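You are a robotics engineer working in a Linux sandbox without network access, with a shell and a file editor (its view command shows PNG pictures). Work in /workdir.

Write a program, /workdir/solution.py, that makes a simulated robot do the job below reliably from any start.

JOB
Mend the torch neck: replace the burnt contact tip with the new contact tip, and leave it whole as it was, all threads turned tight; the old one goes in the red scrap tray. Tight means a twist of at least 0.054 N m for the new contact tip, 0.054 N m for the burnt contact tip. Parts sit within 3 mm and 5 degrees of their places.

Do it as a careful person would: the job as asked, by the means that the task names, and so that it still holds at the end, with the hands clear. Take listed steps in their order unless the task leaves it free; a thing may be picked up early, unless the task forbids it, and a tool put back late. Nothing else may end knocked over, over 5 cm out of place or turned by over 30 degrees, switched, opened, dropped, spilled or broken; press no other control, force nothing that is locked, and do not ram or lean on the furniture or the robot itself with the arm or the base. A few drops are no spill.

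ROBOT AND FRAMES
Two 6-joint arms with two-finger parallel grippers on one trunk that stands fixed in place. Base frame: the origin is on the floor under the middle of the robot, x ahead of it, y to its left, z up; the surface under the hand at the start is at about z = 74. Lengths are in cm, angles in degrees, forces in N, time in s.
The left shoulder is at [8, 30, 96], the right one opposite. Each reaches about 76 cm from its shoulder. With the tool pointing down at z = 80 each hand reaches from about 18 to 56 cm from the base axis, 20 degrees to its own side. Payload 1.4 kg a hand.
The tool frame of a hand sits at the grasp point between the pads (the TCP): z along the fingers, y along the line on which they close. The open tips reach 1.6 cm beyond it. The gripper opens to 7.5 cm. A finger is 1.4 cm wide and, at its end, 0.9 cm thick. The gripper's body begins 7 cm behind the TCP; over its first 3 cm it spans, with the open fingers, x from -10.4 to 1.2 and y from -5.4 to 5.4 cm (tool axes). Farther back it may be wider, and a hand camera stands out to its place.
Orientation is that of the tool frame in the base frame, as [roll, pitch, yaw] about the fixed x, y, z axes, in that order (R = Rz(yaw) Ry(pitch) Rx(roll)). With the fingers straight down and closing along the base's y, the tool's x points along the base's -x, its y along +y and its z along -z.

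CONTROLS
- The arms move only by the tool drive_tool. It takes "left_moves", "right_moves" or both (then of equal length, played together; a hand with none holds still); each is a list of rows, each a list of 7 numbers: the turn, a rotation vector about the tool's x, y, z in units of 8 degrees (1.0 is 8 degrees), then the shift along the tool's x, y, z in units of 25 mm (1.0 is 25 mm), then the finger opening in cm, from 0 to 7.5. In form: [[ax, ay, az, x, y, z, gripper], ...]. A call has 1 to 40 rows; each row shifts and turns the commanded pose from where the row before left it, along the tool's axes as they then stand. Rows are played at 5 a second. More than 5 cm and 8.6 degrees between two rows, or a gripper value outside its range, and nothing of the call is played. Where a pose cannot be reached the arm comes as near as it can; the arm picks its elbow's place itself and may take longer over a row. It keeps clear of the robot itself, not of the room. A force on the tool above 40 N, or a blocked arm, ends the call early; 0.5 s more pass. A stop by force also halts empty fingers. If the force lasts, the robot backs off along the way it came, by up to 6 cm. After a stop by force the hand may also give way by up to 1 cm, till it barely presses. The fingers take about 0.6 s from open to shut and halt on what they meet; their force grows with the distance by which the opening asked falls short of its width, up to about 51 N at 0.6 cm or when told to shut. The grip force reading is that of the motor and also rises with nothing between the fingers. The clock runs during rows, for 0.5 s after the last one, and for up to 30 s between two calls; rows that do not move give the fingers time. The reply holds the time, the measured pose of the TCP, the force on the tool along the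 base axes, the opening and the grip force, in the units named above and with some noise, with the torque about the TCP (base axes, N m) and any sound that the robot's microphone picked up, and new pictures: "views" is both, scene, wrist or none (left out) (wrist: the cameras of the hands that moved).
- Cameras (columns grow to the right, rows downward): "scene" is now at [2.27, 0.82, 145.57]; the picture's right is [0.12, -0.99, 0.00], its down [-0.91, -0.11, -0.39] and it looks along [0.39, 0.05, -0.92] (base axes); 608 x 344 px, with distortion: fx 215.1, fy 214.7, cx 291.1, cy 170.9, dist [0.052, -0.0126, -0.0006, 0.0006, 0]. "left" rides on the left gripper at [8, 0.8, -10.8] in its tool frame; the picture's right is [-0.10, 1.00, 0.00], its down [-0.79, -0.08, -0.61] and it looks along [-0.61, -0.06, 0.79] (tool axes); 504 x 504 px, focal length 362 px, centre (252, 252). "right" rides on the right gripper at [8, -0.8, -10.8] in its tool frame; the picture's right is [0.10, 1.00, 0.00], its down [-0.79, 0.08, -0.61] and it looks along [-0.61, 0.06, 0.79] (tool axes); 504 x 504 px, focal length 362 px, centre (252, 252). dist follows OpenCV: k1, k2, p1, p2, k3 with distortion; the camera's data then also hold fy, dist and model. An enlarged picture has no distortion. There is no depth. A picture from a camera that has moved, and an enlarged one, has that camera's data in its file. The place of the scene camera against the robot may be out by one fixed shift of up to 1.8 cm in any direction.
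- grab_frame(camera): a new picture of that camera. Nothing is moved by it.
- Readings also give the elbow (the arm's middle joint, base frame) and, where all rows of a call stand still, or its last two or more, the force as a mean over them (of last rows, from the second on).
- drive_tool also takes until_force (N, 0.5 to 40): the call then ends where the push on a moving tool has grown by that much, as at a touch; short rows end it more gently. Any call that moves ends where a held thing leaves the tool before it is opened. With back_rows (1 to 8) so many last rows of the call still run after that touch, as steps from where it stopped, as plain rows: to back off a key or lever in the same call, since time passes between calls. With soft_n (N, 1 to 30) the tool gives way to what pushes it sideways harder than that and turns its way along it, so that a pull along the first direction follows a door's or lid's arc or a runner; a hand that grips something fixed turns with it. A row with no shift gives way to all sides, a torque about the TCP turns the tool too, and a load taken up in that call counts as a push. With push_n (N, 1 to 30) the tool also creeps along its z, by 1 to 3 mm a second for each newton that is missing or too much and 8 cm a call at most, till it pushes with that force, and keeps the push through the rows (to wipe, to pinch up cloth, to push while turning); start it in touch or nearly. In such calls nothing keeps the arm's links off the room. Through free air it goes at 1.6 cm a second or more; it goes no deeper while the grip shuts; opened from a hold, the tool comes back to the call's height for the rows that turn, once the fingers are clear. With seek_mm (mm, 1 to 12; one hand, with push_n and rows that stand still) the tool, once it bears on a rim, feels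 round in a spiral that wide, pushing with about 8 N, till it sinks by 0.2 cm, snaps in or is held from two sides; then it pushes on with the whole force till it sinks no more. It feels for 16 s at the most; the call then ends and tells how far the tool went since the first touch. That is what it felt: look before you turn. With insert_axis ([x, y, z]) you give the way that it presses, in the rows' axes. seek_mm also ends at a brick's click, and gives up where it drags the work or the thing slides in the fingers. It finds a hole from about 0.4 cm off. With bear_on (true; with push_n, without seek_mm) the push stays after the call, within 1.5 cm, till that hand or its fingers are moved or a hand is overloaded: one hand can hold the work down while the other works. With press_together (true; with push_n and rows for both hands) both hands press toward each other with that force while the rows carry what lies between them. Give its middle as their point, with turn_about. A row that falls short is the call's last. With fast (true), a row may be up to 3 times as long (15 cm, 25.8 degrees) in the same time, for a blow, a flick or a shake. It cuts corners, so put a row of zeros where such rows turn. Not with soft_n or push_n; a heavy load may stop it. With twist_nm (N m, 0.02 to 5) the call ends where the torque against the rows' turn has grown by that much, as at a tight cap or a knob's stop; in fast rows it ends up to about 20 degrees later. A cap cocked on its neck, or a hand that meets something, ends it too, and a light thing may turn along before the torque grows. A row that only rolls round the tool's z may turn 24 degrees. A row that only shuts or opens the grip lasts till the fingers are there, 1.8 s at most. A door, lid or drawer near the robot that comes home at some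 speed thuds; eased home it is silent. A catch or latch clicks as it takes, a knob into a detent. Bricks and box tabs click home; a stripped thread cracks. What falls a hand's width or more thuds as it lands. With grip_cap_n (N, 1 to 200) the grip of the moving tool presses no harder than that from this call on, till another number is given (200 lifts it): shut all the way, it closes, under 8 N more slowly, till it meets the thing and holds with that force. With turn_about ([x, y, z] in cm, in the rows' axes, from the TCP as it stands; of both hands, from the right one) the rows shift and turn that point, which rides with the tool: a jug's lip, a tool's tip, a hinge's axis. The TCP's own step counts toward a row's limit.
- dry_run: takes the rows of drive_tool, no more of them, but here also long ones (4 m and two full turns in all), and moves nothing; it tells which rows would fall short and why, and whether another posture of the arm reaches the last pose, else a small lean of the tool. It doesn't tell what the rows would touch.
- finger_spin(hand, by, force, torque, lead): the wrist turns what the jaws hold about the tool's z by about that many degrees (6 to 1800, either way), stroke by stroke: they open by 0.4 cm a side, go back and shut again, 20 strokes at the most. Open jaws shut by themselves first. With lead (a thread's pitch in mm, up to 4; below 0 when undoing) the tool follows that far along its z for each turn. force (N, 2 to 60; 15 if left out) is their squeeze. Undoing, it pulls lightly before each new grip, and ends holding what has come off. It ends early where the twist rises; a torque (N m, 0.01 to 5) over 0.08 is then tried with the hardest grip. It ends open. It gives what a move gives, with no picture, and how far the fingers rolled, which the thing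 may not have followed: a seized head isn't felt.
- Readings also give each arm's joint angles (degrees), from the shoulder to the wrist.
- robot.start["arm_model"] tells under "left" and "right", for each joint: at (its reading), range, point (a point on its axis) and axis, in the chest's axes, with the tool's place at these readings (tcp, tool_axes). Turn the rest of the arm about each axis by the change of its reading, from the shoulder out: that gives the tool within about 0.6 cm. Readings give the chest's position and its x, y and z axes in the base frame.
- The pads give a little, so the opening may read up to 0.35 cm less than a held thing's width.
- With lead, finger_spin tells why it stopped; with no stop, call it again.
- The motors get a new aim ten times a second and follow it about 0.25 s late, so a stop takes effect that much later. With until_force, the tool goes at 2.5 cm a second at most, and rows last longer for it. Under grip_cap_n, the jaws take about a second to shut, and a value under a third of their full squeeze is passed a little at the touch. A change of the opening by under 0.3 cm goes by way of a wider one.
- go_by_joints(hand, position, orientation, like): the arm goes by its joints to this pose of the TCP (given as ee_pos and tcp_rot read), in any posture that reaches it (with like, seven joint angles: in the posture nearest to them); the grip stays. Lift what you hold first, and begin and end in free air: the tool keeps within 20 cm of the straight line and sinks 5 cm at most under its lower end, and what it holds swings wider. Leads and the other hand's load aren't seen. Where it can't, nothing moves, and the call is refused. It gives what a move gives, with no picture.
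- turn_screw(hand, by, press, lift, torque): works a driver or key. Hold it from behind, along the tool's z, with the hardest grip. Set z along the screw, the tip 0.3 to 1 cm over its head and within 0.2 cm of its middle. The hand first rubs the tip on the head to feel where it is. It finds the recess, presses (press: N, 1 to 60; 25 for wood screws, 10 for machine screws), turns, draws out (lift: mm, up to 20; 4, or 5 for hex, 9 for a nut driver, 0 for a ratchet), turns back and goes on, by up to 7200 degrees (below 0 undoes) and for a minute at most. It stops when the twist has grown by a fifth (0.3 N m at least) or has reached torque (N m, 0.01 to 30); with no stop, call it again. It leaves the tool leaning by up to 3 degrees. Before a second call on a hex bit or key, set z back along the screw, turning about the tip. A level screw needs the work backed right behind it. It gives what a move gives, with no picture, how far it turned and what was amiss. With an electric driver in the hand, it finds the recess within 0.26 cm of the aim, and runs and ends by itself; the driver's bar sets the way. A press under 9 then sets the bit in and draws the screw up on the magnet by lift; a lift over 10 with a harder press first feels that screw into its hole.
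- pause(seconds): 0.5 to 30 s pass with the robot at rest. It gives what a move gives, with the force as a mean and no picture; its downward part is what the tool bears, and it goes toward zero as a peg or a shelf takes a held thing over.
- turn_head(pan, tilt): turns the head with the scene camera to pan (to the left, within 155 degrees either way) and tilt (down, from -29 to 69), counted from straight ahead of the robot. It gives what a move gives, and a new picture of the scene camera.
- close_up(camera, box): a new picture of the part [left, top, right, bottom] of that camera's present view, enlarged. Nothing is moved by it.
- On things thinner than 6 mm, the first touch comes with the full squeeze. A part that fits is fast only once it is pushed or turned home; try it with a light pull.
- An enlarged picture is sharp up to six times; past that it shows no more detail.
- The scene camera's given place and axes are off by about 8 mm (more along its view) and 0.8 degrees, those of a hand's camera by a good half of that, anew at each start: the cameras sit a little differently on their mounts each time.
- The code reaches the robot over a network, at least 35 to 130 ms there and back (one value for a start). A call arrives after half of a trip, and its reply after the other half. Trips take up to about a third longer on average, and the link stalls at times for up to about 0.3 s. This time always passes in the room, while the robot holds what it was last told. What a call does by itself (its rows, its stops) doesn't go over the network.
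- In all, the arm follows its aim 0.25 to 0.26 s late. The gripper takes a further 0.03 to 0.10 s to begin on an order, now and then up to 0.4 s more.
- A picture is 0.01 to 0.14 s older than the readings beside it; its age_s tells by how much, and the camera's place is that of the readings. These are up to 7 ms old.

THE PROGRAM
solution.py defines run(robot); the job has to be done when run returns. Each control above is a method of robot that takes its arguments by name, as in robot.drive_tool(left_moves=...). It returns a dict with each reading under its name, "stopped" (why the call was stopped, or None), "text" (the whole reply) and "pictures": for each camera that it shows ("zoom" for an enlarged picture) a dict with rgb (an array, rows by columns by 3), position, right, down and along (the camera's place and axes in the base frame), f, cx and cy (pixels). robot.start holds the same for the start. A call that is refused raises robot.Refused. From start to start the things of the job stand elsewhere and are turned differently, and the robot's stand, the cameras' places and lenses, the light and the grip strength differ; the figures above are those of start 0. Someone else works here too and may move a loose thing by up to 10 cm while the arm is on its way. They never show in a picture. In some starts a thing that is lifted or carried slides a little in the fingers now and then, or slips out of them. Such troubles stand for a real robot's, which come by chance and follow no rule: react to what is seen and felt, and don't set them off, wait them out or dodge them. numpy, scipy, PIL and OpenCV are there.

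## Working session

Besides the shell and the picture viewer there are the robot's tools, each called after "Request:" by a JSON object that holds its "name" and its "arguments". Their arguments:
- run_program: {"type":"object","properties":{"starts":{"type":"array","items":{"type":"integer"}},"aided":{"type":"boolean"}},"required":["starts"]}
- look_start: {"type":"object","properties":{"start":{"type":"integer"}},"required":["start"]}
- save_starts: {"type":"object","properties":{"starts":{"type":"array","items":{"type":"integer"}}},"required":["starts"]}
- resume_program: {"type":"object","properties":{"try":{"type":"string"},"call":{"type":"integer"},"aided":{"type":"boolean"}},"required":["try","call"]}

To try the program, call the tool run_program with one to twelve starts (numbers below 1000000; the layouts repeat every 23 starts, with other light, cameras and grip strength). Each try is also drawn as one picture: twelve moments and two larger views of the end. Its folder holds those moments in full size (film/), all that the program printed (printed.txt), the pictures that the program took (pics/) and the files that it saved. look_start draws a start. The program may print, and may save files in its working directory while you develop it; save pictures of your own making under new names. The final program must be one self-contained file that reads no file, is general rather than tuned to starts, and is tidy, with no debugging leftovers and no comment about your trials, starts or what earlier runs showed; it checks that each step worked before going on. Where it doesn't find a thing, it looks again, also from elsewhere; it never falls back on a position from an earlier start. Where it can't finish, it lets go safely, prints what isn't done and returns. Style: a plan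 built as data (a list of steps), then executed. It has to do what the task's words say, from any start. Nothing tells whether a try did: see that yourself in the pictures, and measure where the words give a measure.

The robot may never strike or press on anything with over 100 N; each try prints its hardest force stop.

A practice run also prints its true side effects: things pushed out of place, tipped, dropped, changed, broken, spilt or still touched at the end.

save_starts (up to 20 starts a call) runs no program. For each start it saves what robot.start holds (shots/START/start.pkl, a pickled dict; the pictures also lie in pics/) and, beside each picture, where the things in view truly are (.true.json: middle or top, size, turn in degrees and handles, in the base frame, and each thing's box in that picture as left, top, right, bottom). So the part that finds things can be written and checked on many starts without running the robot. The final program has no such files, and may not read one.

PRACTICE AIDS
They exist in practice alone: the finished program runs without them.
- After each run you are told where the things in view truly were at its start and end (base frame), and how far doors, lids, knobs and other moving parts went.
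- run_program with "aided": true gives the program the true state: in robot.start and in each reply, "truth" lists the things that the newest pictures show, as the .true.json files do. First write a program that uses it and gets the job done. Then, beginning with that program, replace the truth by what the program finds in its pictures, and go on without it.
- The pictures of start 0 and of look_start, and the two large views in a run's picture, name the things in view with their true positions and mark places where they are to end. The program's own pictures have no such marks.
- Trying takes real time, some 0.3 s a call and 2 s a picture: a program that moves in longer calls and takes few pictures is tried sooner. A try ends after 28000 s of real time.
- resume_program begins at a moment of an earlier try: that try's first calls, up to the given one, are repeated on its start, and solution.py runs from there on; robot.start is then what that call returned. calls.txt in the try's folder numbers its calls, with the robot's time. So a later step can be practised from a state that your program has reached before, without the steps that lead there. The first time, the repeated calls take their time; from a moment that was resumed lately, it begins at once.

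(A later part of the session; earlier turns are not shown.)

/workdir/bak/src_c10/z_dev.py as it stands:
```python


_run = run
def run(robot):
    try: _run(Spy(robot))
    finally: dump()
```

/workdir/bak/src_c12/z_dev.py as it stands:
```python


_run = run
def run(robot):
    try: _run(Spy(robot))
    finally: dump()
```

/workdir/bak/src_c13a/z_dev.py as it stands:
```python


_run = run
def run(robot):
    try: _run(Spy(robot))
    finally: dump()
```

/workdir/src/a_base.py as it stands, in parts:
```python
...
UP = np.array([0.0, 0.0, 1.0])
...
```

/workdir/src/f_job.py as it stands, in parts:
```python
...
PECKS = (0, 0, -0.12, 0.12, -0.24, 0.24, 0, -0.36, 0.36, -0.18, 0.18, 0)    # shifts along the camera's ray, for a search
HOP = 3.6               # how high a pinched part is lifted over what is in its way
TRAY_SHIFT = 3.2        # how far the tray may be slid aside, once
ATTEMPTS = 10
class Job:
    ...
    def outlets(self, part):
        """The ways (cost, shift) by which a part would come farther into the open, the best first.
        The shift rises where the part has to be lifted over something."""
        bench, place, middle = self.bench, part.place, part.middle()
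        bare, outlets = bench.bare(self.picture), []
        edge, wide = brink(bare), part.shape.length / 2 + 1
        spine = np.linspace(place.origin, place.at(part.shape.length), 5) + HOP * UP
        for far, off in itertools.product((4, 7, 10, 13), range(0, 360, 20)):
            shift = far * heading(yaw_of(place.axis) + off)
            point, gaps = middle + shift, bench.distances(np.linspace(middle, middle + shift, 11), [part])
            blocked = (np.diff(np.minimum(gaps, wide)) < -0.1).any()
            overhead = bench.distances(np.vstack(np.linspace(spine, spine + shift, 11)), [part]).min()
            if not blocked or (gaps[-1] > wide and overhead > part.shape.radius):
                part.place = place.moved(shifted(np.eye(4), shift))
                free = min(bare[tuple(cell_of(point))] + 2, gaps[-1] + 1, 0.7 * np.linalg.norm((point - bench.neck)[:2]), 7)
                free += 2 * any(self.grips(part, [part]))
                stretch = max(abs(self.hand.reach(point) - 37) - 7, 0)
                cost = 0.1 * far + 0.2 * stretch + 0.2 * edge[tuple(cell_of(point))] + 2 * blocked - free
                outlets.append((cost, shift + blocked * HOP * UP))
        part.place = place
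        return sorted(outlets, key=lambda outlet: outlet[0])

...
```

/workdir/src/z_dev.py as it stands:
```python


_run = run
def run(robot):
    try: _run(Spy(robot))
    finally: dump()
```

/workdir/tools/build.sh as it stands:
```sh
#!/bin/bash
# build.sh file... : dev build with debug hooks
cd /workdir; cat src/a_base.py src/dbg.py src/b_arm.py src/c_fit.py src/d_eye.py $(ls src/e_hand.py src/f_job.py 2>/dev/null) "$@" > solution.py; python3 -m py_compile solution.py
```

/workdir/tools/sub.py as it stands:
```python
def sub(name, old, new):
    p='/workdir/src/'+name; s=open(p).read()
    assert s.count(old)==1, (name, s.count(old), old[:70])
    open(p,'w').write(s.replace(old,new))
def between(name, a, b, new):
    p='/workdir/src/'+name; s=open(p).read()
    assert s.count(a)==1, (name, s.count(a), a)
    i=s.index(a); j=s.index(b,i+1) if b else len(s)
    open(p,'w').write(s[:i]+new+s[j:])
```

```bash
cd /workdir; grep -n -E "drag|HOOK|TROUBLE|STEP|tray " runs/062_start313/log.txt | cut -c1-230 | tail -40; ls runs/062_start313 runs/062_start313/film; cat src/b_arm.py
```

```text
119:#120 t203 STEP name=make room to grip a cramped part
121:#123 t213 drag name=nozzle hand=left middle=[22.51  4.01 75.24] shift=[  0.14 -10.     0.  ] opening=0 z=[-0.26 -0.43 -0.86] y=[ 0.97 -0.16 -0.21] axis=[-0.01  1.    0.  ]
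124:#127 t240 drag_look by=[ 0.01 -0.23  0.  ]
127:#135 t260 STEP name=drop
130:#137 t266 tray tray=[30.5  6.  90. ] score=0.8598461747169495
137:#143 t278 TROUBLE what=there is no way to grip the nozzle where it is
140:#147 t286 tray tray=[30.5  6.  90. ] score=0.8601051568984985
143:#147 t286 STEP name=make room to grip a cramped part
148:#153 t297 drag name=nozzle hand=right middle=[21.28  1.82 75.24] shift=[ 8.43 -9.89  3.6 ] opening=4.1 z=[-0.22  0.45 -0.86] y=[-0.98 -0.07  0.21] axis=[-0.01  1.   -0.  ]
180:#196 t370 drag_look by=[0.21 0.27 0.  ]
186:#208 t402 STEP name=drop
189:#210 t407 tray tray=[30.5  6.  90. ] score=0.8594733476638794
204:HOOK fetched nozzle after 1
209:HOOK dropped in tray [31.08  6.03 74.4 ]
212:#242 t466 tray tray=[ 30.5   6.  100. ] score=0.5004278421401978
215:#242 t466 STEP name=drop
217:#243 t466 tray tray=[ 30.5   6.  100. ] score=0.5006935596466064
227:#252 t489 TROUBLE what=there is no way to grip the nozzle where it is
230:#256 t498 tray tray=[ 30.5   6.  100. ] score=0.5009621381759644
233:#256 t498 STEP name=make room to grip a cramped part
241:#265 t521 STEP name=drop
244:#267 t535 tray tray=[ 30.5   6.  100. ] score=0.502349853515625
254:#276 t558 TROUBLE what=there is no way to grip the nozzle where it is
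257:#280 t567 tray tray=[ 30.5   6.  100. ] score=0.5006539225578308
260:#280 t567 STEP name=make room to grip a cramped part
268:#289 t590 drag name=nozzle hand=left middle=[31.36  6.1  75.24] shift=[  0.02 -13.     3.6 ] opening=5.1 z=[ 0.33  0.04 -0.94] y=[-0.69  0.69 -0.21] axis=[0.34 0.94 0.01]
276:#302   TRUE red scrap tray [31.7, 4.3, 75.4] tilt 0 yaw 96.0
279:#305   TRUE red scrap tray [31.3, 0.2, 75.4] tilt 0 yaw 103.0
282:#308   TRUE red scrap tray [31.0, 0.5, 75.4] tilt 0 yaw 102.0
283:#309 t648 STEP name=drop
286:#311 t657 tray tray=[ 30.5    1.75 100.  ] score=0.8593202829360962
292:#314 t664 TROUBLE what=there is no way to grip the nozzle where it is
295:#318 t674 tray tray=[ 30.5    1.75 100.  ] score=0.858401894569397
298:#318 t674 STEP name=make room to grip a cramped part
304:#324 t688 drag name=nozzle hand=left middle=[31.9  -7.62 75.24] shift=[ 1.01 -3.87  0.  ] opening=4.0 z=[ 0.  0. -1.] y=[ 0.69 -0.73  0.  ] axis=[0.71 0.7  0.  ]
307:#328 t701 drag_look by=[0.23 0.   0.  ]
310:#336 t720 STEP name=drop
313:#338 t728 tray tray=[ 30.5   2.  100. ] score=0.8503456711769104
329:HOOK fetched nozzle after 2
338:#367 t790 STEP name=draw the hands clear
runs/062_start313:
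calls.txt
film
film.png
log.pkl
log.txt
pics
printed.txt
solution.py

runs/062_start313/film:
00_0s.png
01_18s.png
02_64s.png
03_94s.png
04_125s.png
05_164s.png
06_248s.png
07_317s.png
08_397s.png
09_492s.png
10_682s.png
11_796s.png

# ---------------------------------------------------------------- the arm

JOINTS = [0, 1, 3, 4, 5, 6]
FRICTION = np.array([0.4, 1.7, 1.05, 1.1, 1.05, 0.8])    # degrees by which a moving joint trails its aim
SCATTER = np.array([0.12, 0.3, 0.25, 0.2, 0.18, 0.18])   # degrees by which a short move misses
STIFFNESS = np.array([1.4, 1.4, 1.4, 0.18, 0.18, 0.18])  # N m for each degree by which a joint trails
PLAY = np.array([0.17, 0, 0, 0, 0, 0])                   # degrees of backlash to either side
LONGEST_LEAD = 10.8                                      # how far the commanded pose may lie beyond the hand in a push
# Errors that are calibrated: joint zeros, sag, camera shift, camera turn, shift of the whole arm.
ERROR_SIZE = np.array([2.0] * 6 + [1.5] * 3 + [0.45] * 3 + [0.5] * 3 + [2.0, 2.0, 0.1])
HAND_CORNERS = np.array([(-10.4, y, z) for y in (-5.4, 0, 5.4) for z in (-6.5, -10)]
                        + [(1.2, -5.4, -8), (1.2, 5.4, -8), (10.3, 0, -12), (0, 0, 1.6), (-7.9, 0, -18), (-4.4, 0, -26)])


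class Arm:
    """One arm: its kinematics, the calibration of its errors, and moves that make up for friction."""

    def __init__(self, robot, side):
        self.robot, self.side = robot, side
        model = robot.start["arm_model"][side]
        chest = np.array(robot.start["chest position"])
        self.zero = np.array(model["at"])[JOINTS]
        self.limits = np.array(model["range"])[JOINTS]
        self.points = np.array(model["point"])[JOINTS] + chest
        self.axes = unit(np.array(model["axis"])[JOINTS])
        self.home = pose(Rotation.from_matrix(np.array(model["tool_axes"]).T).as_matrix(), model["tcp"] + chest)
        self.mount = np.linalg.inv(self.home) @ camera_pose(robot.start["pictures"][side])
        self.errors = np.zeros(len(ERROR_SIZE))
        self.lag = np.array([FRICTION, FRICTION])
        self.slack = np.zeros(6)
        self.q = self.zero.copy()
        self.aim = None
        self.barred = []    # postures on the way to which the arm has been held off the robot's body
        self.grip = 7.5
        self.cast = 1.0
        self.read(robot.start)

    # -- kinematics

    def chain(self, q):
        """Tool pose and Jacobian (per radian) for joint angles."""
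        rotation, shift, axes, points = np.eye(3), np.zeros(3), np.empty((6, 3)), np.empty((6, 3))
        for j in range(6):
            axes[j], points[j] = rotation @ self.axes[j], rotation @ self.points[j] + shift
            step = turn(axes[j] * math.radians(q[j] - self.zero[j]))
            rotation, shift = step @ rotation, points[j] + step @ (shift - points[j])
        tool = pose(rotation, shift) @ self.home
        return tool, np.vstack([np.cross(axes, tool[:3, 3] - points).T, axes.T])

    def invert(self, tool, seed):
        """Joint angles near the seed for a tool pose, or None."""
        q, weight = np.array(seed, float), np.array([1, 1, 1, 20, 20, 20.0])
        for _ in range(30):
            now, jacobian = self.chain(q)
            miss = np.r_[tool[:3, 3] - now[:3, 3], turn_vector(tool[:3, :3] @ now[:3, :3].T)] * weight
            if np.linalg.norm(miss) < 1e-3:
                return q
            jacobian = jacobian * weight[:, None]
            step = np.degrees(np.linalg.solve(jacobian.T @ jacobian + 0.05 * np.eye(6), jacobian.T @ miss))
            q += step * min(1, 20 / np.abs(step).max())
        return None

    def levers(self, q):
        """How much the hand's weight loads the three pitch joints."""
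        tool, jacobian = self.chain(q)
        arm = tool[:3, :3] @ [-4.0, 0.0, -11.0]
        return -(jacobian[2] + np.cross(jacobian[3:].T, arm)[:, 2])[1:4] / 30

    def bias(self, q, slack, errors=None):
        """True joint angles less their readings."""
        errors = self.errors if errors is None else errors
        return errors[:6] + np.r_[0, errors[6:9] * self.levers(q), 0, 0] - slack

    def tool(self, q=None, slack=None, errors=None):
        """Where the tool truly is."""
        q, slack = self.q if q is None else q, self.slack if slack is None else slack
        errors = self.errors if errors is None else errors
        return shifted(self.chain(q + self.bias(q, slack, errors))[0], errors[15:])

    def eye(self, errors=None):
        """The hand camera's true pose in the tool's frame."""
        errors = self.errors if errors is None else errors
        return pose(turn(np.radians(errors[12:15])) @ self.mount[:3, :3], self.mount[:3, 3] + errors[9:12])

    def camera(self):
        return self.tool() @ self.eye()

    def yaw(self):
        return yaw_of(self.tool()[:3, 1]) - 90

    def bearing(self, point):
        return yaw_of(point - self.errors[15:] - self.points[0])

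    def reach(self, point):
        return np.linalg.norm((point - self.points[0])[:2])

    def seed(self, tool):
        """Joint angles from which the search for a pose converges."""
        bearing = self.bearing(tool[:3, 3])
        roll = wrapped(yaw_of(tool[:3, 1]) - 90 - bearing)
        return np.array([bearing * self.axes[0][2], 25, 90, 55, 90, roll * self.axes[5][2]])

    def solve(self, tool, seed=None, margin=3.0):
        """Readings at which the tool truly has this pose, well inside the joints' ranges, or None."""
        true = self.invert(shifted(tool, -self.errors[15:]), self.seed(tool) if seed is None else seed)
        if true is None:
            return None
        q = true - self.bias(true, self.slack)
        q = true - self.bias(q, self.slack)
        inside = (q > self.limits[:, 0] + margin).all() and (q < self.limits[:, 1] - margin).all()
        return q if inside and q[2] > 26 + 2 * margin and self.body_gap(q) > margin - 1.5 else None

    def body_gap(self, q):
        """How far the hand is from the robot's stand, its trunk and the arm's own foot."""
        corners = apply(self.chain(q)[0], HAND_CORNERS)
        x, y, z = corners.T
        foot = np.linalg.norm((corners - self.points[0])[:, :2], axis=1)
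        gaps = [np.maximum(x - 17, z - 92).min(), np.maximum(x - 16.5, np.abs(y) - 15).min(), foot.min() - 8.5, 80 - q[2] / 2]
        return min(gaps + [np.abs(q - barred).max() / 5 for barred in self.barred])

    # -- talking to the robot

    def read(self, reply):
        side = self.side
        rough = np.array(reply[side + "_joint angles"])[JOINTS]
        rotation = Rotation.from_euler("xyz", reply[side + "_tcp_rot"], degrees=True).as_matrix()
        fine = self.invert(pose(rotation, reply[side + "_ee_pos"]), rough)
        q = rough if fine is None or np.abs(fine - rough).max() > 1 else fine
        self.slack = np.clip(self.slack + q - self.q, -PLAY, PLAY)
        self.q, self.reply = q, reply
        self.opening = reply[side + "_opening"]
        self.force = np.array(reply[side + "_force"])
        self.moment = np.array(reply[side + "_moment"])

    def anchor(self):
        """Make the commanded pose a known one: the pose that the hand has now."""
        q = np.clip(self.q, self.limits[:, 0] + 1, self.limits[:, 1] - 1)
        tool = self.chain(q)[0]
        euler = Rotation.from_matrix(tool[:3, :3]).as_euler("xyz", degrees=True)
        self.read(self.robot.go_by_joints(hand=self.side, position=tool[:3, 3].tolist(), orientation=euler.tolist()))
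        self.aim = q

    def send(self, aims, grip=None, **options):
        """Play joint aims as rows."""
        if self.aim is None:
            self.anchor()
        grips = np.broadcast_to(self.grip if grip is None else grip, len(aims))
        rows, last = [], self.aim
        for aim, opening in zip(aims, grips):
            aim = np.clip(aim, self.limits[:, 0] + 0.5, self.limits[:, 1] - 0.5)
            for count in itertools.count(1):
                tools = [self.chain(last + (aim - last) * k / count)[0] for k in range(count + 1)]
                steps = [np.linalg.inv(a) @ b for a, b in zip(tools, tools[1:])]
                part = np.array([np.r_[np.degrees(turn_vector(s[:3, :3])) / 8, s[:3, 3] / 2.5, opening] for s in steps])
                if np.linalg.norm(part[:, :3], axis=1).max() < 1.05 and np.linalg.norm(part[:, 3:6], axis=1).max() < 1.9:
                    break
            rows += part.tolist()
            last = aim
        self.aim, self.grip = last, float(grips[-1])
        for first in range(0, len(rows), 40):
            self.drive(rows[first:first + 40], **options)

    def drive(self, rows, **options):
        reply = self.robot.drive_tool(**{self.side + "_moves": rows}, **options)
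        self.read(reply)
        if "robot's body" in reply["text"]:
            self.barred.append(self.aim)
        if reply["stopped"] or "out of reach" in reply["text"]:
            self.aim = None
            raise Trouble("the %s arm stopped: %s" % (self.side, reply["stopped"] or "out of reach"))

    # -- moves

    def led(self, path):
        """Aims that make the joints follow a path of joint angles in spite of their friction."""
        aims, last, way = [], self.q, np.zeros(6)
        moving = np.ptp([last] + path, axis=0) > 0.7 * SCATTER
        for q in path:
            way = np.clip(way + (q - last) / 0.06, -1, 1) * moving
            aims.append(q + way * np.where(way > 0, self.lag[0], self.lag[1]))
            last = q
        return aims

    def follow(self, path, grip=None, **options):
        """Run along a path of joint angles and come to rest at its end."""
        aims = self.led(path)
        self.send(aims + [aims[-1]] * 2 + [path[-1]], grip, **options)

    def trace(self, tools):
        """Joint angles along a row of true tool poses."""
        path = [self.q]
        for tool in tools:
            path.append(self.solve(tool, path[-1], margin=0.5))
            if path[-1] is None:
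                raise Trouble("a place is out of the %s arm's reach" % self.side)
        return path[1:]

    def line(self, target, step=1.0):
        """Joint angles along the straight way to a true tool pose."""
        start = self.tool()
        far = np.linalg.norm(target[:3, 3] - start[:3, 3])
        swing = np.degrees(np.linalg.norm(turn_vector(start[:3, :3].T @ target[:3, :3])))
        count = max(1, math.ceil(far / step), math.ceil(swing / 4))
        return self.trace(blend(start, target, k / count) for k in range(1, count + 1))

    def arc(self, start, pivot, degrees, rise=0.0):
        """Joint angles for a turn about an upright axis."""
        count = max(1, math.ceil(abs(degrees) / 5))
        shares = np.arange(1, count + 1) / count
        return self.trace(shifted(swung(start, pivot, UP * math.radians(degrees * s)), UP * rise * s) for s in shares)

    def sweep(self, start, end, pace):
        """Joint angles on the direct way between two postures, at a share of the full pace."""
        far = np.linalg.norm(self.chain(end)[0][:3, 3] - self.chain(start)[0][:3, 3])
        count = max(1, math.ceil(max(np.abs((end - start) / [4, 4, 5, 5, 5, 7]).max(), far / 2) / pace))
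        return [start + (end - start) * k / count for k in range(1, count + 1)]

    def slide(self, target, step=1.0, grip=None):
        self.follow(self.line(target, step), grip)

    def motions(self, point, q=None):
        """How a point of the tool moves (a column for each joint, per radian)."""
        tool, jacobian = self.chain(self.q if q is None else q)
        return jacobian[:3] + np.cross(jacobian[3:].T, tool[:3, :3] @ point).T

    def shoulder_way(self, point):
        """How a point of the tool moves when the shoulder alone raises it by 1 cm, and the joints' turn for that."""
        way = self.motions(point)[:, 1]
        return way / way[2], np.eye(6)[1] * math.degrees(1 / way[2])

    def per_newton(self, point, q):
        """By how much the joints' aims must lead for a point of the tool to push straight down with 1 N."""
        return -self.motions(point, q)[2] / 100 / STIFFNESS

    def hardest_push(self, point, q):
        """How hard a point of the tool can push straight down in a posture."""
        return LONGEST_LEAD / np.linalg.norm(self.chain(q)[1][:3] @ np.radians(self.per_newton(point, q)))

    def bob(self, point, level):
        """Bring a point of the tool to a level by the shoulder alone; friction keeps the other joints still."""
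        self.anchor()
        step = self.shoulder_way(point)[1] * (level - apply(self.tool(), point)[2])
        self.follow([self.q + step * share for share in np.linspace(0.2, 1, 5)])

    def miss(self, target, point, tolerance, way=UP):
        """How far a point of the tool and the tool's attitude are from a target, in units of the tolerance
        (tool x, tool y, height, tilt, yaw), and how the joints change that. A miss along `way` is one of height."""
        now, jacobian = self.tool(), self.chain(self.q)[1]
        across = unit(now[:3, 1] * [1, 1, 0])
        scale = np.zeros((6, 6))
        scale[:3, :3] = np.array([np.cross(UP, across), across, UP]) / np.array(tolerance[:3])[:, None]
        scale[:2, 2] = -scale[:2, :2] @ way[:2]
        scale[3:, 3:] = np.diag(1 / np.radians([tolerance[3], tolerance[3], tolerance[4]]))
        jacobian[:3] = self.motions(point)
        miss = np.r_[apply(target, point) - apply(now, point), turn_vector(target[:3, :3] @ now[:3, :3].T)]
        return scale @ miss, scale @ jacobian * math.pi / 180

    def nudge(self, miss, jacobian):
        """Move those joints that are likely to leave the least miss, and learn their friction.
        Returns whether any move promised a gain."""
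        best, step = 0.8 * (miss ** 2).sum(), np.zeros(6)
        for count in range(1, 7):
            for chosen in map(list, itertools.combinations(range(6), count)):
                part = jacobian[:, chosen]
                change = np.linalg.solve(part.T @ part + 0.01 * np.eye(count), part.T @ miss)
                scatter = np.maximum(SCATTER[chosen], 1.6 * SCATTER[chosen] - np.abs(change))
                cost = ((miss - part @ change) ** 2).sum() + ((part * scatter) ** 2).sum()
                if cost < best:
                    best, step = cost, np.zeros(6)
                    step[chosen] = change
        if not step.any():
            return False
        way = np.sign(step)
        before, goal = self.q, self.q + step + np.abs(way) * (way * PLAY - self.slack)
        aim = goal + way * np.where(way > 0, self.lag[0], self.lag[1])
        self.send([aim] * 3 + [goal])
        for j in np.flatnonzero(way):
            row = int(way[j] < 0)
            trailed = (aim[j] - self.q[j]) * way[j]
            moved = (self.q[j] - before[j]) * way[j] > 0.08
            lag = self.lag[row, j] + (0.4 * (trailed - self.lag[row, j]) if moved else 0.12)
            self.lag[row, j] = np.clip(lag, 0.4 * FRICTION[j], 1.8 * FRICTION[j])
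        return True

    def settle(self, target, point, tolerance, tries=6, way=UP):
        """Nudge the joints till the tool is within the tolerance of a target. Returns the miss that is left."""
        self.anchor()
        miss, jacobian = self.miss(target, point, tolerance, way)
        for _ in range(tries):
            if np.abs(miss).max() < 1 or not self.nudge(miss, jacobian):
                break
            miss, jacobian = self.miss(target, point, tolerance, way)
        note("settle", miss=miss * np.array(tolerance)[[0, 1, 2, 3, 3, 4]], tries=_)
        if np.linalg.norm(apply(target, point) - apply(self.tool(), point)) > 1.0:
            raise Trouble("something holds up the %s hand" % self.side)
        return np.abs(miss).max()

    def fingers(self, opening, rows=4, **options):
        """Set the opening with the arm at rest."""
        if self.aim is None:
            self.anchor()
        self.send([self.aim] * rows, opening, **options)

    # -- pictures

    def snap(self):
        picture = self.robot.grab_frame(camera=self.side)["pictures"][self.side]
        self.cast = colour_cast(picture["rgb"])
        return dict(picture, camera=self.camera(), cast=self.cast)

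    def zoom(self, points, border=12, most=6):
        """An enlarged picture that takes in these points, given in the hand camera's frame."""
        view = self.robot.start["pictures"][self.side]
        size, pixels = len(view["rgb"]), pixel(view, np.reshape(points, (-1, 3)))
        low, high = pixels.min(0), pixels.max(0)
        half = int(np.clip((high - low).max() / 2 + border, size / 2 / most, size / 2))
        x, y = np.clip((low + high) / 2, half, size - half).astype(int).tolist()
        reply = self.robot.close_up(camera=self.side, box=[x - half, y - half, x + half, y + half])
        return dict(reply["pictures"]["zoom"], camera=self.camera(), cast=self.cast)
```

```bash
cd /workdir; sed -n 260,284p runs/062_start313/log.txt | cut -c1-260; grep -n "drag " runs/062_start*/log.txt | grep "3.6" | cut -c1-200
```

```text
#280 t567 STEP name=make room to grip a cramped part
#283 t573 sight NOZZLE q0.43 s0.81 room [30.74  3.67 76.1 ] [21.4 52.2] tool [-6.38 -0.29  7.66] [-54.6  14.7]
#283 t573 sight NOZZLE q0.27 s0.76 room [32.69  8.26 75.56] [-24.4 -50.8] tool [-11.22   0.95   8.15] [ 55.3 -11.5]
#283 t573 sight NOZZLE q0.21 s0.74 room [31.41  5.75 73.06] [-0.1  0.1] tool [-8.47  0.46 10.68] [ 0.5 -0.2]
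#286 t582 sight NOZZLE q0.06 s0.58 room [ 57.44 -21.78  76.46] [ 0.3 -0.5] tool [-5.    1.24 10.32] [-4.7 -0.1]
#286 t582 sight NOZZLE q0.08 s0.50 room [ 64.09 -19.53  76.45] [-49.3 -29.1] tool [-11.83   2.78  10.88] [ 51.7 -23.8]
#286 t582 sight NOZZLE q0.10 s0.50 room [ 59.76 -22.14  76.56] [49.  29.6] tool [-7.27  0.64 10.4 ] [-51.6  24.2]
#289 t590 sight NOZZLE q0.77 s0.95 room [30.34  2.62 75.66] [19.5 53.9] tool [-7.64  3.22 18.3 ] [-31.  -48.1]
#289 t590 drag name=nozzle hand=left middle=[31.36  6.1  75.24] shift=[  0.02 -13.     3.6 ] opening=5.1 z=[ 0.33  0.04 -0.94] y=[-0.69  0.69 -0.21] axis=[0.34 0.94 0.01]
#290 t602 arrived off=0.37
#292 t610 arrived off=0.48
#294 t610 sight NOZZLE q0.44 s0.87 room [30.39  3.18 76.06] [23.4 51.8] tool [3.46 0.56 7.34] [-50.6  21. ]
#294 t610 sight NOZZLE q0.32 s0.79 room [32.54  9.02 76.37] [-17.5 -53.9] tool [-2.21  3.04  8.02] [ 52.3 -23.5]
#294 t610 sight NOZZLE q0.14 s0.54 room [31.21  5.06 72.89] [0. 0.] tool [ 2.39  1.92 10.69] [-14.7 -11.4]
#301 t624 settle miss=[-0.01 -0.53 -0.33  0.11  0.06  0.73] tries=3
#302   TRUE gas nozzle [32.7, 4.0, 75.6] tilt 90 yaw 133.0
#302   TRUE red scrap tray [31.7, 4.3, 75.4] tilt 0 yaw 96.0
#304   TRUE gas nozzle [32.5, 4.5, 78.5] tilt 90 yaw 135.0
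#305   TRUE gas nozzle [32.5, -7.9, 78.0] tilt 89 yaw 135.0
#305   TRUE red scrap tray [31.3, 0.2, 75.4] tilt 0 yaw 103.0
#306   TRUE gas nozzle [32.8, -8.9, 75.6] tilt 89 yaw 135.0
#308   TRUE gas nozzle [32.8, -8.9, 75.3] tilt 90 yaw 135.0
#308   TRUE red scrap tray [31.0, 0.5, 75.4] tilt 0 yaw 102.0
#309 t648 STEP name=drop
#310 t657 arrived off=0.19
runs/062_start313/log.txt:148:#153 t297 drag name=nozzle hand=right middle=[21.28  1.82 75.24] shift=[ 8.43 -9.89  3.6 ] opening=4.1 z=[-0.22  0.45 -0.86] y=[-0.98 -0.07  0.21] axis=[-0.01  1.   -0.  
runs/062_start313/log.txt:268:#289 t590 drag name=nozzle hand=left middle=[31.36  6.1  75.24] shift=[  0.02 -13.     3.6 ] opening=5.1 z=[ 0.33  0.04 -0.94] y=[-0.69  0.69 -0.21] axis=[0.34 0.94 0.01]
runs/062_start315/log.txt:241:#262 t437 drag name=nozzle hand=left middle=[43.06 10.19 75.24] shift=[10.25  8.    3.6 ] opening=4.0 z=[ 0.2  -0.17 -0.97] y=[0.64 0.77 0.  ] axis=[-0.74  0.67  0.01]
runs/062_start322/log.txt:111:#116 t188 drag name=new tip hand=right middle=[29.53  6.31 74.59] shift=[ 3.52 -9.36  3.6 ] opening=4.9 z=[ 0.44  0.47 -0.77] y=[-0.73  0.69  0.  ] axis=[ 0.01 -1.    0.0
runs/062_start322/log.txt:166:#181 t324 drag name=new tip hand=left middle=[36.87 12.13 74.59] shift=[11.7   5.66  3.6 ] opening=6.0 z=[ 0.47 -0.   -0.88] y=[0. 1. 0.] axis=[-0.07 -1.    0.01]
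runs/062_start324/log.txt:204:#214 t385 drag name=new tip hand=left middle=[33.85 26.82 74.59] shift=[11.32  6.39  3.6 ] opening=2.8 z=[ 0.43  0.19 -0.88] y=[-0.41  0.91  0.  ] axis=[0.87 0.49 0.11]
runs/062_start331/log.txt:170:#175 t317 drag name=new tip hand=right middle=[35.61 17.74 74.59] shift=[ -3.84 -12.42   3.6 ] opening=2.8 z=[ 0.13  0.63 -0.77] y=[-0.98  0.21  0.  ] axis=[-0.3  -0.96  
```

```bash
cd /workdir; cp -r src bak/src_c13b; python3 - <<'E'
import sys; sys.path.insert(0,'tools')
from sub import sub
sub('f_job.py', "HOP = 3.6               # how high a pinched part is lifted over what is in its way\n",
 "HOP = 5.0               # how high a pinched part is lifted over what is in its way\nDROOP = 1.4             # by how much it may hang lower than that\n")
sub('f_job.py', "5) + HOP * UP\n", "5) + (HOP - DROOP) * UP\n")
E
grep -n "HOP\|DROOP" src/f_job.py; bash tools/build.sh src/z_dev.py; cd tmp; timeout 500 python3 smoke.py 2>&1 | tail -5; timeout 500 python3 mock.py 2>&1 | tail -8
```

```text
14:HOP = 5.0               # how high a pinched part is lifted over what is in its way
15:DROOP = 1.4             # by how much it may hang lower than that
248:        spine = np.linspace(place.origin, place.at(part.shape.length), 5) + (HOP - DROOP) * UP
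260:                outlets.append((cost, shift + blocked * HOP * UP))
undefined set()
attrs {'astype', 'tolist', 'T'}
unused ['state', 'truth'] []
ok
Not done: calibrate the hand on the neck; take the nozzle off; unscrew the burnt tip; put the burnt tip in the scrap tray; start the new tip in its thread; screw the new tip tight; push the nozzle home
41 calls
Trouble: the new tip is not to be seen
Done: the new tip is tight, the nozzle is on, and the burnt tip is in the scrap tray.
151 calls
dragged to [-7.52 -8.04 -9.66]
dragged to [ -7.82 -15.51  -9.16]
moved to [-0.63 -5.97 -9.9 ]
```

```bash
cd /workdir; bash tools/build.sh src/z_dev.py src/z_tray.py
```

```text
(no output)
```

Request:
{"name": "run_program", "arguments": {"starts": [313,315,322,324,327,331,319,329], "aided": true}}

```text
start 313: the program ran to its end; ended at 642 s after 314 calls; force stops 0; side effects: none; picture: runs/063_start313/film.png
truly, at the start (base frame, cm): new contact tip middle [38.1, -5.4, 76.1], turned -173.0 degrees; gas nozzle middle [39.9, 2.0, 87.9], turned -90.0 degrees; red scrap tray top [30.6, 4.4, 74.4], turned -84.0 degrees; blue plug middle [39.8, 55.1, 74.7], turned 0.0 degrees; red scrap tray middle [30.6, 4.4, 75.4], turned 96.0 degrees; leaflet middle [65.9, -5.8, 87.3], turned -92.0 degrees
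truly, at the end (base frame, cm): new contact tip middle [38.1, -5.4, 76.1], turned -173.0 degrees; gas nozzle middle [48.6, -8.9, 75.3], turned -170.0 degrees; burnt contact tip middle [39.9, 2.0, 88.9], turned -90.0 degrees; red scrap tray top [31.4, 4.5, 74.4], turned -84.0 degrees; yellow plug middle [32.0, 55.5, 74.7], turned 0.0 degrees; green plug middle [24.2, 54.7, 74.7], turned 0.0 degrees; black plug middle [28.1, 57.1, 74.7], turned 0.0 degrees; blue plug middle [39.8, 55.1, 74.7], turned 0.0 degrees; red plug middle [35.9, 57.7, 74.7], turned 0.0 degrees; red scrap tray middle [31.4, 4.5, 75.4], turned 96.0 degrees
Trouble: no place to drop
Trouble: no place to drop
Trouble: there is no way to grip the nozzle where it is
Trouble: there is no way to grip the nozzle where it is
Trouble: there is no way to grip the nozzle where it is
Done: the new tip is tight, the nozzle is on, and the burnt tip is in the scrap tray.

start 315: the program ran to its end; ended at 1246 s after 560 calls; force stops 0; side effects: none; picture: runs/063_start315/film.png
truly, at the start (base frame, cm): new contact tip middle [37.4, -17.4, 76.1], turned -164.0 degrees; gas nozzle middle [36.7, -12.7, 87.9], turned -135.0 degrees; red scrap tray top [42.7, 8.2, 74.4], turned 45.0 degrees; leaflet middle [54.5, -41.0, 87.3], turned -129.0 degrees; red scrap tray middle [42.7, 8.2, 75.4], turned -135.0 degrees; green plug middle [62.9, 35.6, 74.7], turned -45.0 degrees; black plug middle [67.3, 34.6, 74.7], turned -45.0 degrees; yellow plug middle [68.9, 30.7, 74.7], turned -45.0 degrees; red plug middle [73.3, 29.5, 74.7], turned -45.0 degrees; blue plug middle [74.2, 24.9, 74.7], turned -45.0 degrees
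truly, at the end (base frame, cm): new contact tip middle [37.4, -17.4, 76.1], turned -164.0 degrees; gas nozzle middle [40.8, 4.1, 75.7], turned 136.0 degrees; burnt contact tip middle [36.7, -12.7, 88.9], turned -135.0 degrees; red scrap tray top [41.4, 7.4, 74.4], turned 46.0 degrees; leaflet middle [54.5, -41.0, 87.3], turned -129.0 degrees; green plug middle [62.9, 35.6, 74.7], turned -45.0 degrees; red scrap tray middle [41.4, 7.4, 75.4], turned -134.0 degrees; black plug middle [67.3, 34.6, 74.7], turned -45.0 degrees
Trouble: there is no way to grip the nozzle where it is
Trouble: there is no way to grip the nozzle where it is
Trouble: there is no way to grip the nozzle where it is
Trouble: there is no way to grip the nozzle where it is
Trouble: there is no way to grip the nozzle where it is
Trouble: there is no way to grip the nozzle where it is
Trouble: there is no way to grip the nozzle where it is
Trouble: there is no way to grip the nozzle where it is
Trouble: there is no way to grip the nozzle where it is
Not done: drop

start 322: the program ran to its end; ended at 608 s after 288 calls; force stops 0; side effects: none; picture: runs/063_start322/film.png
truly, at the start (base frame, cm): new contact tip middle [52.5, -8.3, 76.1], turned -7.0 degrees; gas nozzle middle [44.9, -8.0, 87.9], turned -90.0 degrees; red scrap tray top [34.4, 11.0, 74.4], turned 90.0 degrees; yellow plug middle [37.0, 45.5, 74.7], turned 0.0 degrees; blue plug middle [44.8, 45.1, 74.7], turned 0.0 degrees; red plug middle [40.9, 47.7, 74.7], turned 0.0 degrees; green plug middle [29.2, 44.7, 74.7], turned 0.0 degrees; black plug middle [33.1, 47.1, 74.7], turned 0.0 degrees; red scrap tray middle [34.4, 11.0, 75.4], turned -90.0 degrees; leaflet middle [66.0, 0.5, 87.3],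 turned -91.0 degrees
truly, at the end (base frame, cm): new contact tip middle [39.8, 3.4, 74.6], turned 1.0 degrees; gas nozzle middle [37.6, -15.6, 77.4], turned -126.0 degrees; burnt contact tip middle [44.9, -8.0, 88.9], turned -90.0 degrees; red scrap tray top [34.4, 11.0, 74.4], turned 90.0 degrees; green plug middle [29.2, 44.7, 74.7], turned 0.0 degrees; black plug middle [33.1, 47.1, 74.7], turned 0.0 degrees; yellow plug middle [37.0, 45.5, 74.7], turned 0.0 degrees; red plug middle [40.9, 47.7, 74.7], turned 0.0 degrees; blue plug middle [44.8, 45.1, 74.7], turned 0.0 degrees; red scrap tray middle [34.4, 11.0, 75.4], turned -90.0 degrees
Trouble: there is no way to grip the new tip where it is
Trouble: the scrap tray has moved
Trouble: there is no way to grip the new tip where it is
Trouble: the scrap tray has moved
Trouble: there is no way to grip the new tip where it is
Trouble: the scrap tray has moved
Trouble: there is no way to grip the new tip where it is
Trouble: the scrap tray has moved
Trouble: there is no way to grip the new tip where it is
Trouble: the scrap tray has moved
Trouble: there is no way to grip the new tip where it is
Trouble: the scrap tray has moved
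Trouble: there is no way to grip the new tip where it is
Trouble: the scrap tray has moved
Trouble: there is no way to grip the new tip where it is
Trouble: the scrap tray has moved
Trouble: there is no way to grip the new tip where it is
Trouble: the scrap tray has moved
Trouble: there is no way to grip the new tip where it is
Trouble: the scrap tray has moved
Not done: drop

start 324: the program ran to its end; ended at 545 s after 285 calls; force stops 0; side effects: none; picture: runs/063_start324/film.png
truly, at the start (base frame, cm): gas nozzle middle [44.9, 7.0, 87.9], turned -90.0 degrees; red scrap tray top [34.4, 26.0, 74.4], turned 90.0 degrees; red scrap tray middle [34.4, 26.0, 75.4], turned -90.0 degrees; leaflet middle [71.8, 17.6, 87.3], turned -71.0 degrees
truly, at the end (base frame, cm): new contact tip middle [39.9, 0.7, 74.6], turned 162.0 degrees; gas nozzle middle [34.9, 9.4, 77.4], turned -126.0 degrees; burnt contact tip middle [44.9, 7.0, 88.9], turned -90.0 degrees; red scrap tray top [31.9, 26.3, 74.4], turned 91.0 degrees; red scrap tray middle [31.9, 26.3, 75.4], turned -89.0 degrees; green plug middle [29.2, 59.7, 74.7], turned 0.0 degrees; yellow plug middle [37.0, 60.5, 74.7], turned 0.0 degrees; blue plug middle [44.8, 60.1, 74.7], turned 0.0 degrees
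Trouble: there is no way to grip the new tip where it is
Trouble: the new tip is not where it was
Trouble: there is no way to grip the new tip where it is
Done: the new tip is tight, the nozzle is on, and the burnt tip is in the scrap tray.

start 327: the program ran to its end; ended at 548 s after 282 calls; force stops 0; side effects: none; picture: runs/063_start327/film.png
truly, at the start (base frame, cm): new contact tip middle [29.3, -9.8, 76.1], turned 148.0 degrees; gas nozzle middle [44.9, -3.0, 87.9], turned -90.0 degrees; red scrap tray top [34.4, 16.0, 74.4], turned 90.0 degrees; red scrap tray middle [34.4, 16.0, 75.4], turned -90.0 degrees; yellow plug middle [37.0, 50.5, 74.7], turned 0.0 degrees; blue plug middle [44.8, 50.1, 74.7], turned 0.0 degrees; green plug middle [29.2, 49.7, 74.7], turned 0.0 degrees; red plug middle [40.9, 52.7, 74.7], turned 0.0 degrees; black plug middle [33.1, 52.1, 74.7], turned 0.0 degrees; leaflet middle [74.5, -5.0, 87.3], turned -79.0 degrees
truly, at the end (base frame, cm): new contact tip middle [35.3, -2.8, 74.6], turned 145.0 degrees; gas nozzle middle [37.9, -10.9, 77.4], turned -138.0 degrees; burnt contact tip middle [44.9, -3.0, 88.9], turned -90.0 degrees; red scrap tray top [33.0, 17.7, 74.4], turned 88.0 degrees; green plug middle [29.2, 49.7, 74.7], turned 0.0 degrees; black plug middle [33.1, 52.1, 74.7], turned 0.0 degrees; yellow plug middle [37.0, 50.5, 74.7], turned 0.0 degrees; red plug middle [40.9, 52.7, 74.7], turned 0.0 degrees; blue plug middle [44.8, 50.1, 74.7], turned 0.0 degrees; red scrap tray middle [33.0, 17.7, 75.4], turned -92.0 degrees
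Trouble: there is no way to grip the new tip where it is
Trouble: there is no way to grip the new tip where it is
Trouble: there is no way to grip the new tip where it is
Done: the new tip is tight, the nozzle is on, and the burnt tip is in the scrap tray.

start 331: the program ran to its end; ended at 906 s after 383 calls; force stops 0; side effects: none; picture: runs/063_start331/film.png
truly, at the start (base frame, cm): new contact tip middle [43.5, -4.9, 76.1], turned 59.0 degrees; gas nozzle middle [44.9, -3.0, 87.9], turned -90.0 degrees; red scrap tray top [34.4, 16.0, 74.4], turned 90.0 degrees; red scrap tray middle [34.4, 16.0, 75.4], turned -90.0 degrees; yellow plug middle [37.0, 50.5, 74.7], turned 0.0 degrees; green plug middle [29.2, 49.7, 74.7], turned 0.0 degrees; red plug middle [40.9, 52.7, 74.7], turned 0.0 degrees; black plug middle [33.1, 52.1, 74.7], turned 0.0 degrees; leaflet middle [73.2, -12.7, 87.3], turned -96.0 degrees
truly, at the end (base frame, cm): new contact tip middle [39.2, 11.0, 74.6], turned 89.0 degrees; gas nozzle middle [51.2, -10.6, 77.4], turned -102.0 degrees; burnt contact tip middle [44.9, -3.0, 88.9], turned -90.0 degrees; red scrap tray top [35.3, 18.4, 74.4], turned 89.0 degrees; green plug middle [29.2, 49.7, 74.7], turned 0.0 degrees; black plug middle [33.1, 52.1, 74.7], turned 0.0 degrees; yellow plug middle [37.0, 50.5, 74.7], turned 0.0 degrees; red plug middle [40.9, 52.7, 74.7], turned 0.0 degrees; blue plug middle [44.8, 50.1, 74.7], turned 0.0 degrees; red scrap tray middle [35.3, 18.4, 75.4], turned -91.0 degrees
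Trouble: there is no way to grip the new tip where it is
Trouble: there is no way to grip the new tip where it is
Trouble: there is no way to grip the new tip where it is
Trouble: the new tip is not where it was
Trouble: there is no way to grip the new tip where it is
Trouble: there is no way to grip the new tip where it is
Trouble: there is no way to grip the new tip where it is
Trouble: there is no way to grip the new tip where it is
Trouble: there is no way to grip the new tip where it is
Trouble: there is no way to grip the new tip where it is
Not done: drop

start 319: the program ran to its end; ended at 554 s after 270 calls; force stops 0; side effects: none; picture: runs/063_start319/film.png
truly, at the start (base frame, cm): new contact tip middle [56.1, -24.9, 76.1], turned 20.0 degrees; gas nozzle middle [44.9, -13.0, 87.9], turned -90.0 degrees; red scrap tray top [34.4, 6.0, 74.4], turned 90.0 degrees; yellow plug middle [37.0, 40.5, 74.7], turned 0.0 degrees; blue plug middle [44.8, 40.1, 74.7], turned 0.0 degrees; red plug middle [40.9, 42.7, 74.7], turned 0.0 degrees; black plug middle [33.1, 42.1, 74.7], turned 0.0 degrees; green plug middle [29.2, 39.7, 74.7], turned 0.0 degrees; red scrap tray middle [34.4, 6.0, 75.4], turned -90.0 degrees; leaflet middle [67.1, -0.2, 87.3], turned -100.0 degrees
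truly, at the end (base frame, cm): new contact tip middle [34.5, -13.4, 74.6], turned 30.0 degrees; gas nozzle middle [37.4, -20.7, 77.4], turned -113.0 degrees; burnt contact tip middle [44.9, -13.0, 88.9], turned -90.0 degrees; red scrap tray top [34.3, 6.2, 74.4], turned 91.0 degrees; green plug middle [29.2, 39.7, 74.7], turned 0.0 degrees; black plug middle [33.1, 42.1, 74.7], turned 0.0 degrees; yellow plug middle [37.0, 40.5, 74.7], turned 0.0 degrees; red plug middle [40.9, 42.7, 74.7], turned 0.0 degrees; blue plug middle [44.8, 40.1, 74.7], turned 0.0 degrees; red scrap tray middle [34.3, 6.2, 75.4], turned -89.0 degrees
Trouble: there is no way to grip the new tip where it is
Trouble: the scrap tray has moved
Trouble: there is no way to grip the new tip where it is
Done: the new tip is tight, the nozzle is on, and the burnt tip is in the scrap tray.

start 329: the program ran to its end; ended at 987 s after 463 calls; force stops 0; side effects: none; picture: runs/063_start329/film.png
truly, at the start (base frame, cm): new contact tip middle [50.1, -2.1, 76.1], turned -72.0 degrees; gas nozzle middle [39.9, -3.0, 87.9], turned -90.0 degrees; red scrap tray top [29.4, 16.0, 74.4], turned 90.0 degrees; red scrap tray middle [29.4, 16.0, 75.4], turned -90.0 degrees; blue plug middle [39.8, 50.1, 74.7], turned 0.0 degrees; leaflet middle [63.2, -3.0, 87.3], turned -89.0 degrees
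truly, at the end (base frame, cm): new contact tip middle [30.1, 4.4, 74.6], turned 177.0 degrees; gas nozzle middle [32.4, -11.1, 77.4], turned -93.0 degrees; burnt contact tip middle [39.9, -3.0, 88.9], turned -90.0 degrees; red scrap tray top [31.6, 18.4, 74.4], turned 92.0 degrees; yellow plug middle [32.0, 50.5, 74.7], turned 0.0 degrees; green plug middle [24.2, 49.7, 74.7], turned 0.0 degrees; black plug middle [28.1, 52.1, 74.7], turned 0.0 degrees; blue plug middle [39.8, 50.1, 74.7], turned 0.0 degrees; red plug middle [35.9, 52.7, 74.7], turned 0.0 degrees; red scrap tray middle [31.6, 18.4, 75.4], turned -88.0 degrees
Trouble: there is no way to grip the new tip where it is
Trouble: the scrap tray has moved
Trouble: there is no way to grip the new tip where it is
Trouble: the scrap tray has moved
Trouble: there is no way to grip the new tip where it is
Trouble: the scrap tray has moved
Trouble: there is no way to grip the new tip where it is
Trouble: there is no way to grip the new tip where it is
Trouble: a place is out of the left arm's reach
Trouble: there is no way to grip the new tip where it is
Trouble: there is no way to grip the new tip where it is
Done: the new tip is tight, the nozzle is on, and the burnt tip is in the scrap tray.
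```

```bash
cd /workdir; for s in 322 329 319; do echo "== $s"; grep -n -E "drag|HOOK|TROUBLE|tray |TRUE" runs/063_start$s/log.txt | cut -c1-200 | sed -n 1,34p; done
```

```text
== 322
2:#1   TRUE new contact tip [52.5, -8.3, 76.1] tilt 0 yaw -7.0
3:#1   TRUE gas nozzle [44.9, -8.0, 87.9] tilt 0 yaw -90.0
4:#1   TRUE red scrap tray [34.4, 11.0, 75.4] tilt 0 yaw -90.0
9:#6 t10 tray tray=[35.25 11.75 90.  ] score=0.8171208500862122
10:#6 t10 tray tray=[35.25 11.75 90.  ] score=0.8171208500862122
17:#14   TRUE burnt contact tip [44.9, -8.0, 88.9] tilt 0 yaw -90.0
51:#58   TRUE gas nozzle [44.9, -8.0, 88.1] tilt 0 yaw -90.0
53:#59   TRUE gas nozzle [44.7, -8.1, 89.9] tilt 0 yaw -90.0
56:#60   TRUE gas nozzle [44.7, -8.1, 90.2] tilt 1 yaw -90.0
57:#61   TRUE gas nozzle [44.8, -8.1, 95.9] tilt 1 yaw -90.0
59:#63   TRUE gas nozzle [44.6, -8.2, 96.6] tilt 2 yaw -90.0
62:#64   TRUE gas nozzle [37.7, -15.6, 80.9] tilt 1 yaw -125.0
65:#67   TRUE gas nozzle [37.6, -15.6, 77.8] tilt 1 yaw -125.0
66:#68   TRUE gas nozzle [37.7, -15.6, 77.5] tilt 1 yaw -125.0
71:#73 t100 tray tray=[35.25 11.75 90.  ] score=0.8168558478355408
84:#91   TRUE new contact tip [52.0, -8.4, 77.4] tilt 1 yaw -7.0
85:#92   TRUE new contact tip [51.0, -8.9, 82.4] tilt 1 yaw -7.0
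87:HOOK fetched new tip after 0
88:#94   TRUE new contact tip [40.0, 7.5, 83.9] tilt 44 yaw 48.0
90:#96   TRUE new contact tip [39.8, 7.4, 78.9] tilt 44 yaw 48.0
91:#97   TRUE new contact tip [39.8, 3.4, 74.6] tilt 90 yaw 1.0
92:HOOK dropped by tray [40.7   8.91 74.  ]
95:#108 t171 tray tray=[35.25 11.75 90.  ] score=0.8199201226234436
100:#109 t171 tray tray=[35.25 11.75 90.  ] score=0.8181334137916565
104:#112 t179 TROUBLE what=there is no way to grip the new tip where it is
107:#116 t188 tray tray=[35.25 11.75 90.  ] score=0.8196372985839844
112:#119 t195 drag_tray hand=right at=[0.  4.3 2.2] shift=[-2.45  2.06  0.  ] z=[ 0.    0.26 -0.97]
114:#122 t207 tray tray=[35.25 13.25 90.  ] score=0.8538503050804138
115:#122 t207 TROUBLE what=the scrap tray has moved
118:#126 t217 tray tray=[35.25 11.75 90.  ] score=0.8201180696487427
123:#127 t217 tray tray=[35.25 11.75 90.  ] score=0.8203645944595337
127:#130 t225 TROUBLE what=there is no way to grip the new tip where it is
130:#134 t234 tray tray=[35.25 11.75 90.  ] score=0.8203592896461487
135:#137 t241 drag_tray hand=right at=[0.  4.3 2.2] shift=[-2.45  2.06  0.  ] z=[ 0.    0.26 -0.97]
== 329
2:#1   TRUE new contact tip [50.1, -2.1, 76.1] tilt 0 yaw -72.0
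3:#1   TRUE gas nozzle [39.9, -3.0, 87.9] tilt 0 yaw -90.0
4:#1   TRUE red scrap tray [29.4, 16.0, 75.4] tilt 0 yaw -90.0
9:#6 t10 tray tray=[30.  16.5 90. ] score=0.8181806802749634
10:#6 t10 tray tray=[30.  16.5 90. ] score=0.8181806802749634
17:#13   TRUE burnt contact tip [39.9, -3.0, 88.9] tilt 0 yaw -90.0
53:#61   TRUE gas nozzle [39.9, -3.0, 88.2] tilt 0 yaw -90.0
55:#62   TRUE gas nozzle [39.7, -3.1, 89.9] tilt 1 yaw -90.0
58:#64   TRUE gas nozzle [39.6, -3.2, 95.9] tilt 1 yaw -90.0
60:#66   TRUE gas nozzle [39.4, -3.4, 96.9] tilt 2 yaw -90.0
64:#67   TRUE gas nozzle [32.6, -10.7, 80.6] tilt 2 yaw -93.0
67:#70   TRUE gas nozzle [32.5, -11.0, 77.7] tilt 2 yaw -93.0
68:#71   TRUE gas nozzle [32.5, -11.0, 77.5] tilt 2 yaw -93.0
70:#73   TRUE gas nozzle [32.4, -11.1, 77.4] tilt 0 yaw -93.0
74:#76 t106 tray tray=[30.  16.5 90. ] score=0.8192785382270813
86:#91   TRUE new contact tip [49.9, -2.3, 77.3] tilt 1 yaw -72.0
87:#92   TRUE new contact tip [48.8, -3.3, 82.2] tilt 1 yaw -72.0
89:HOOK fetched new tip after 0
90:#94   TRUE new contact tip [24.4, 17.0, 82.4] tilt 43 yaw -21.0
92:#96   TRUE new contact tip [24.3, 16.7, 77.5] tilt 43 yaw -23.0
93:#97   TRUE new contact tip [23.8, 15.3, 74.6] tilt 90 yaw 2.0
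94:HOOK dropped by tray [24.55 17.71 74.  ]
97:#105 t166 tray tray=[30.  16.5 90. ] score=0.8215776085853577
102:#106 t166 tray tray=[30.  16.5 90. ] score=0.8217097520828247
113:#121 t201 TROUBLE what=there is no way to grip the new tip where it is
116:#125 t210 tray tray=[30.  16.5 90. ] score=0.8204147219657898
127:#140 t243 drag_tray hand=right at=[-0.   4.3  2.2] shift=[1.6  2.77 0.  ] z=[ 0.    0.26 -0.97]
129:#143 t260 tray tray=[29.5  17.75 90.  ] score=0.8079047799110413
130:#143 t260 TROUBLE what=the scrap tray has moved
133:#147 t271 tray tray=[30.  16.5 90. ] score=0.8192781805992126
138:#148 t271 tray tray=[30.  16.5 90. ] score=0.8200995326042175
143:#159 t300 TROUBLE what=there is no way to grip the new tip where it is
146:#163 t308 tray tray=[30.  16.5 90. ] score=0.8203684091567993
155:#177 t340 drag_tray hand=right at=[-0.   4.3  2.2] shift=[1.6  2.77 0.  ] z=[ 0.    0.26 -0.97]
== 319
2:#1   TRUE new contact tip [56.1, -24.9, 76.1] tilt 0 yaw 20.0
3:#1   TRUE gas nozzle [44.9, -13.0, 87.9] tilt 0 yaw -90.0
4:#1   TRUE red scrap tray [34.4, 6.0, 75.4] tilt 0 yaw -90.0
9:#6 t10 tray tray=[35.5   6.25 90.  ] score=0.8491817116737366
10:#6 t10 tray tray=[35.5   6.25 90.  ] score=0.8491817116737366
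17:#14   TRUE burnt contact tip [44.9, -13.0, 88.9] tilt 0 yaw -90.0
53:#61   TRUE gas nozzle [44.9, -13.0, 88.2] tilt 0 yaw -90.0
55:#62   TRUE gas nozzle [44.7, -13.1, 90.0] tilt 1 yaw -90.0
58:#63   TRUE gas nozzle [44.8, -13.0, 90.3] tilt 1 yaw -90.0
59:#64   TRUE gas nozzle [44.8, -13.0, 95.8] tilt 1 yaw -90.0
61:#66   TRUE gas nozzle [44.7, -13.1, 96.7] tilt 2 yaw -90.0
65:#67   TRUE gas nozzle [37.6, -20.7, 80.8] tilt 1 yaw -114.0
68:#70   TRUE gas nozzle [37.5, -20.7, 77.9] tilt 2 yaw -114.0
69:#71   TRUE gas nozzle [37.5, -20.7, 77.5] tilt 2 yaw -113.0
71:#73   TRUE gas nozzle [37.4, -20.7, 77.4] tilt 0 yaw -113.0
75:#76 t107 tray tray=[35.5   6.25 90.  ] score=0.8488091826438904
87:#91   TRUE new contact tip [55.8, -25.0, 77.5] tilt 1 yaw 20.0
88:#92   TRUE new contact tip [54.6, -25.1, 82.6] tilt 1 yaw 20.0
90:HOOK fetched new tip after 0
91:#94   TRUE new contact tip [39.5, 3.1, 84.0] tilt 43 yaw 108.0
93:#96   TRUE new contact tip [39.4, 3.0, 79.2] tilt 43 yaw 107.0
94:#97   TRUE new contact tip [39.9, 2.0, 74.6] tilt 90 yaw 158.0
95:HOOK dropped by tray [40.93  3.55 74.  ]
98:#108 t168 tray tray=[35.5   6.25 90.  ] score=0.8502000570297241
103:#109 t168 tray tray=[35.5   6.25 90.  ] score=0.8494561910629272
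113:#118 t190 TROUBLE what=there is no way to grip the new tip where it is
116:#122 t198 tray tray=[35.5   6.25 90.  ] score=0.848882794380188
130:#138 t236 drag_tray hand=right at=[0.  4.3 2.2] shift=[-3.2  0.   0. ] z=[ 0.    0.26 -0.97]
132:#141 t254 tray tray=[36.   7.5 90. ] score=0.8400740027427673
133:#141 t254 TROUBLE what=the scrap tray has moved
136:#145 t263 tray tray=[35.5   6.25 90.  ] score=0.8492645621299744
141:#146 t263 tray tray=[35.5   6.25 90.  ] score=0.8494735360145569
157:#163 t302 TROUBLE what=there is no way to grip the new tip where it is
160:#167 t312 tray tray=[35.5   6.25 90.  ] score=0.8495211005210876
```

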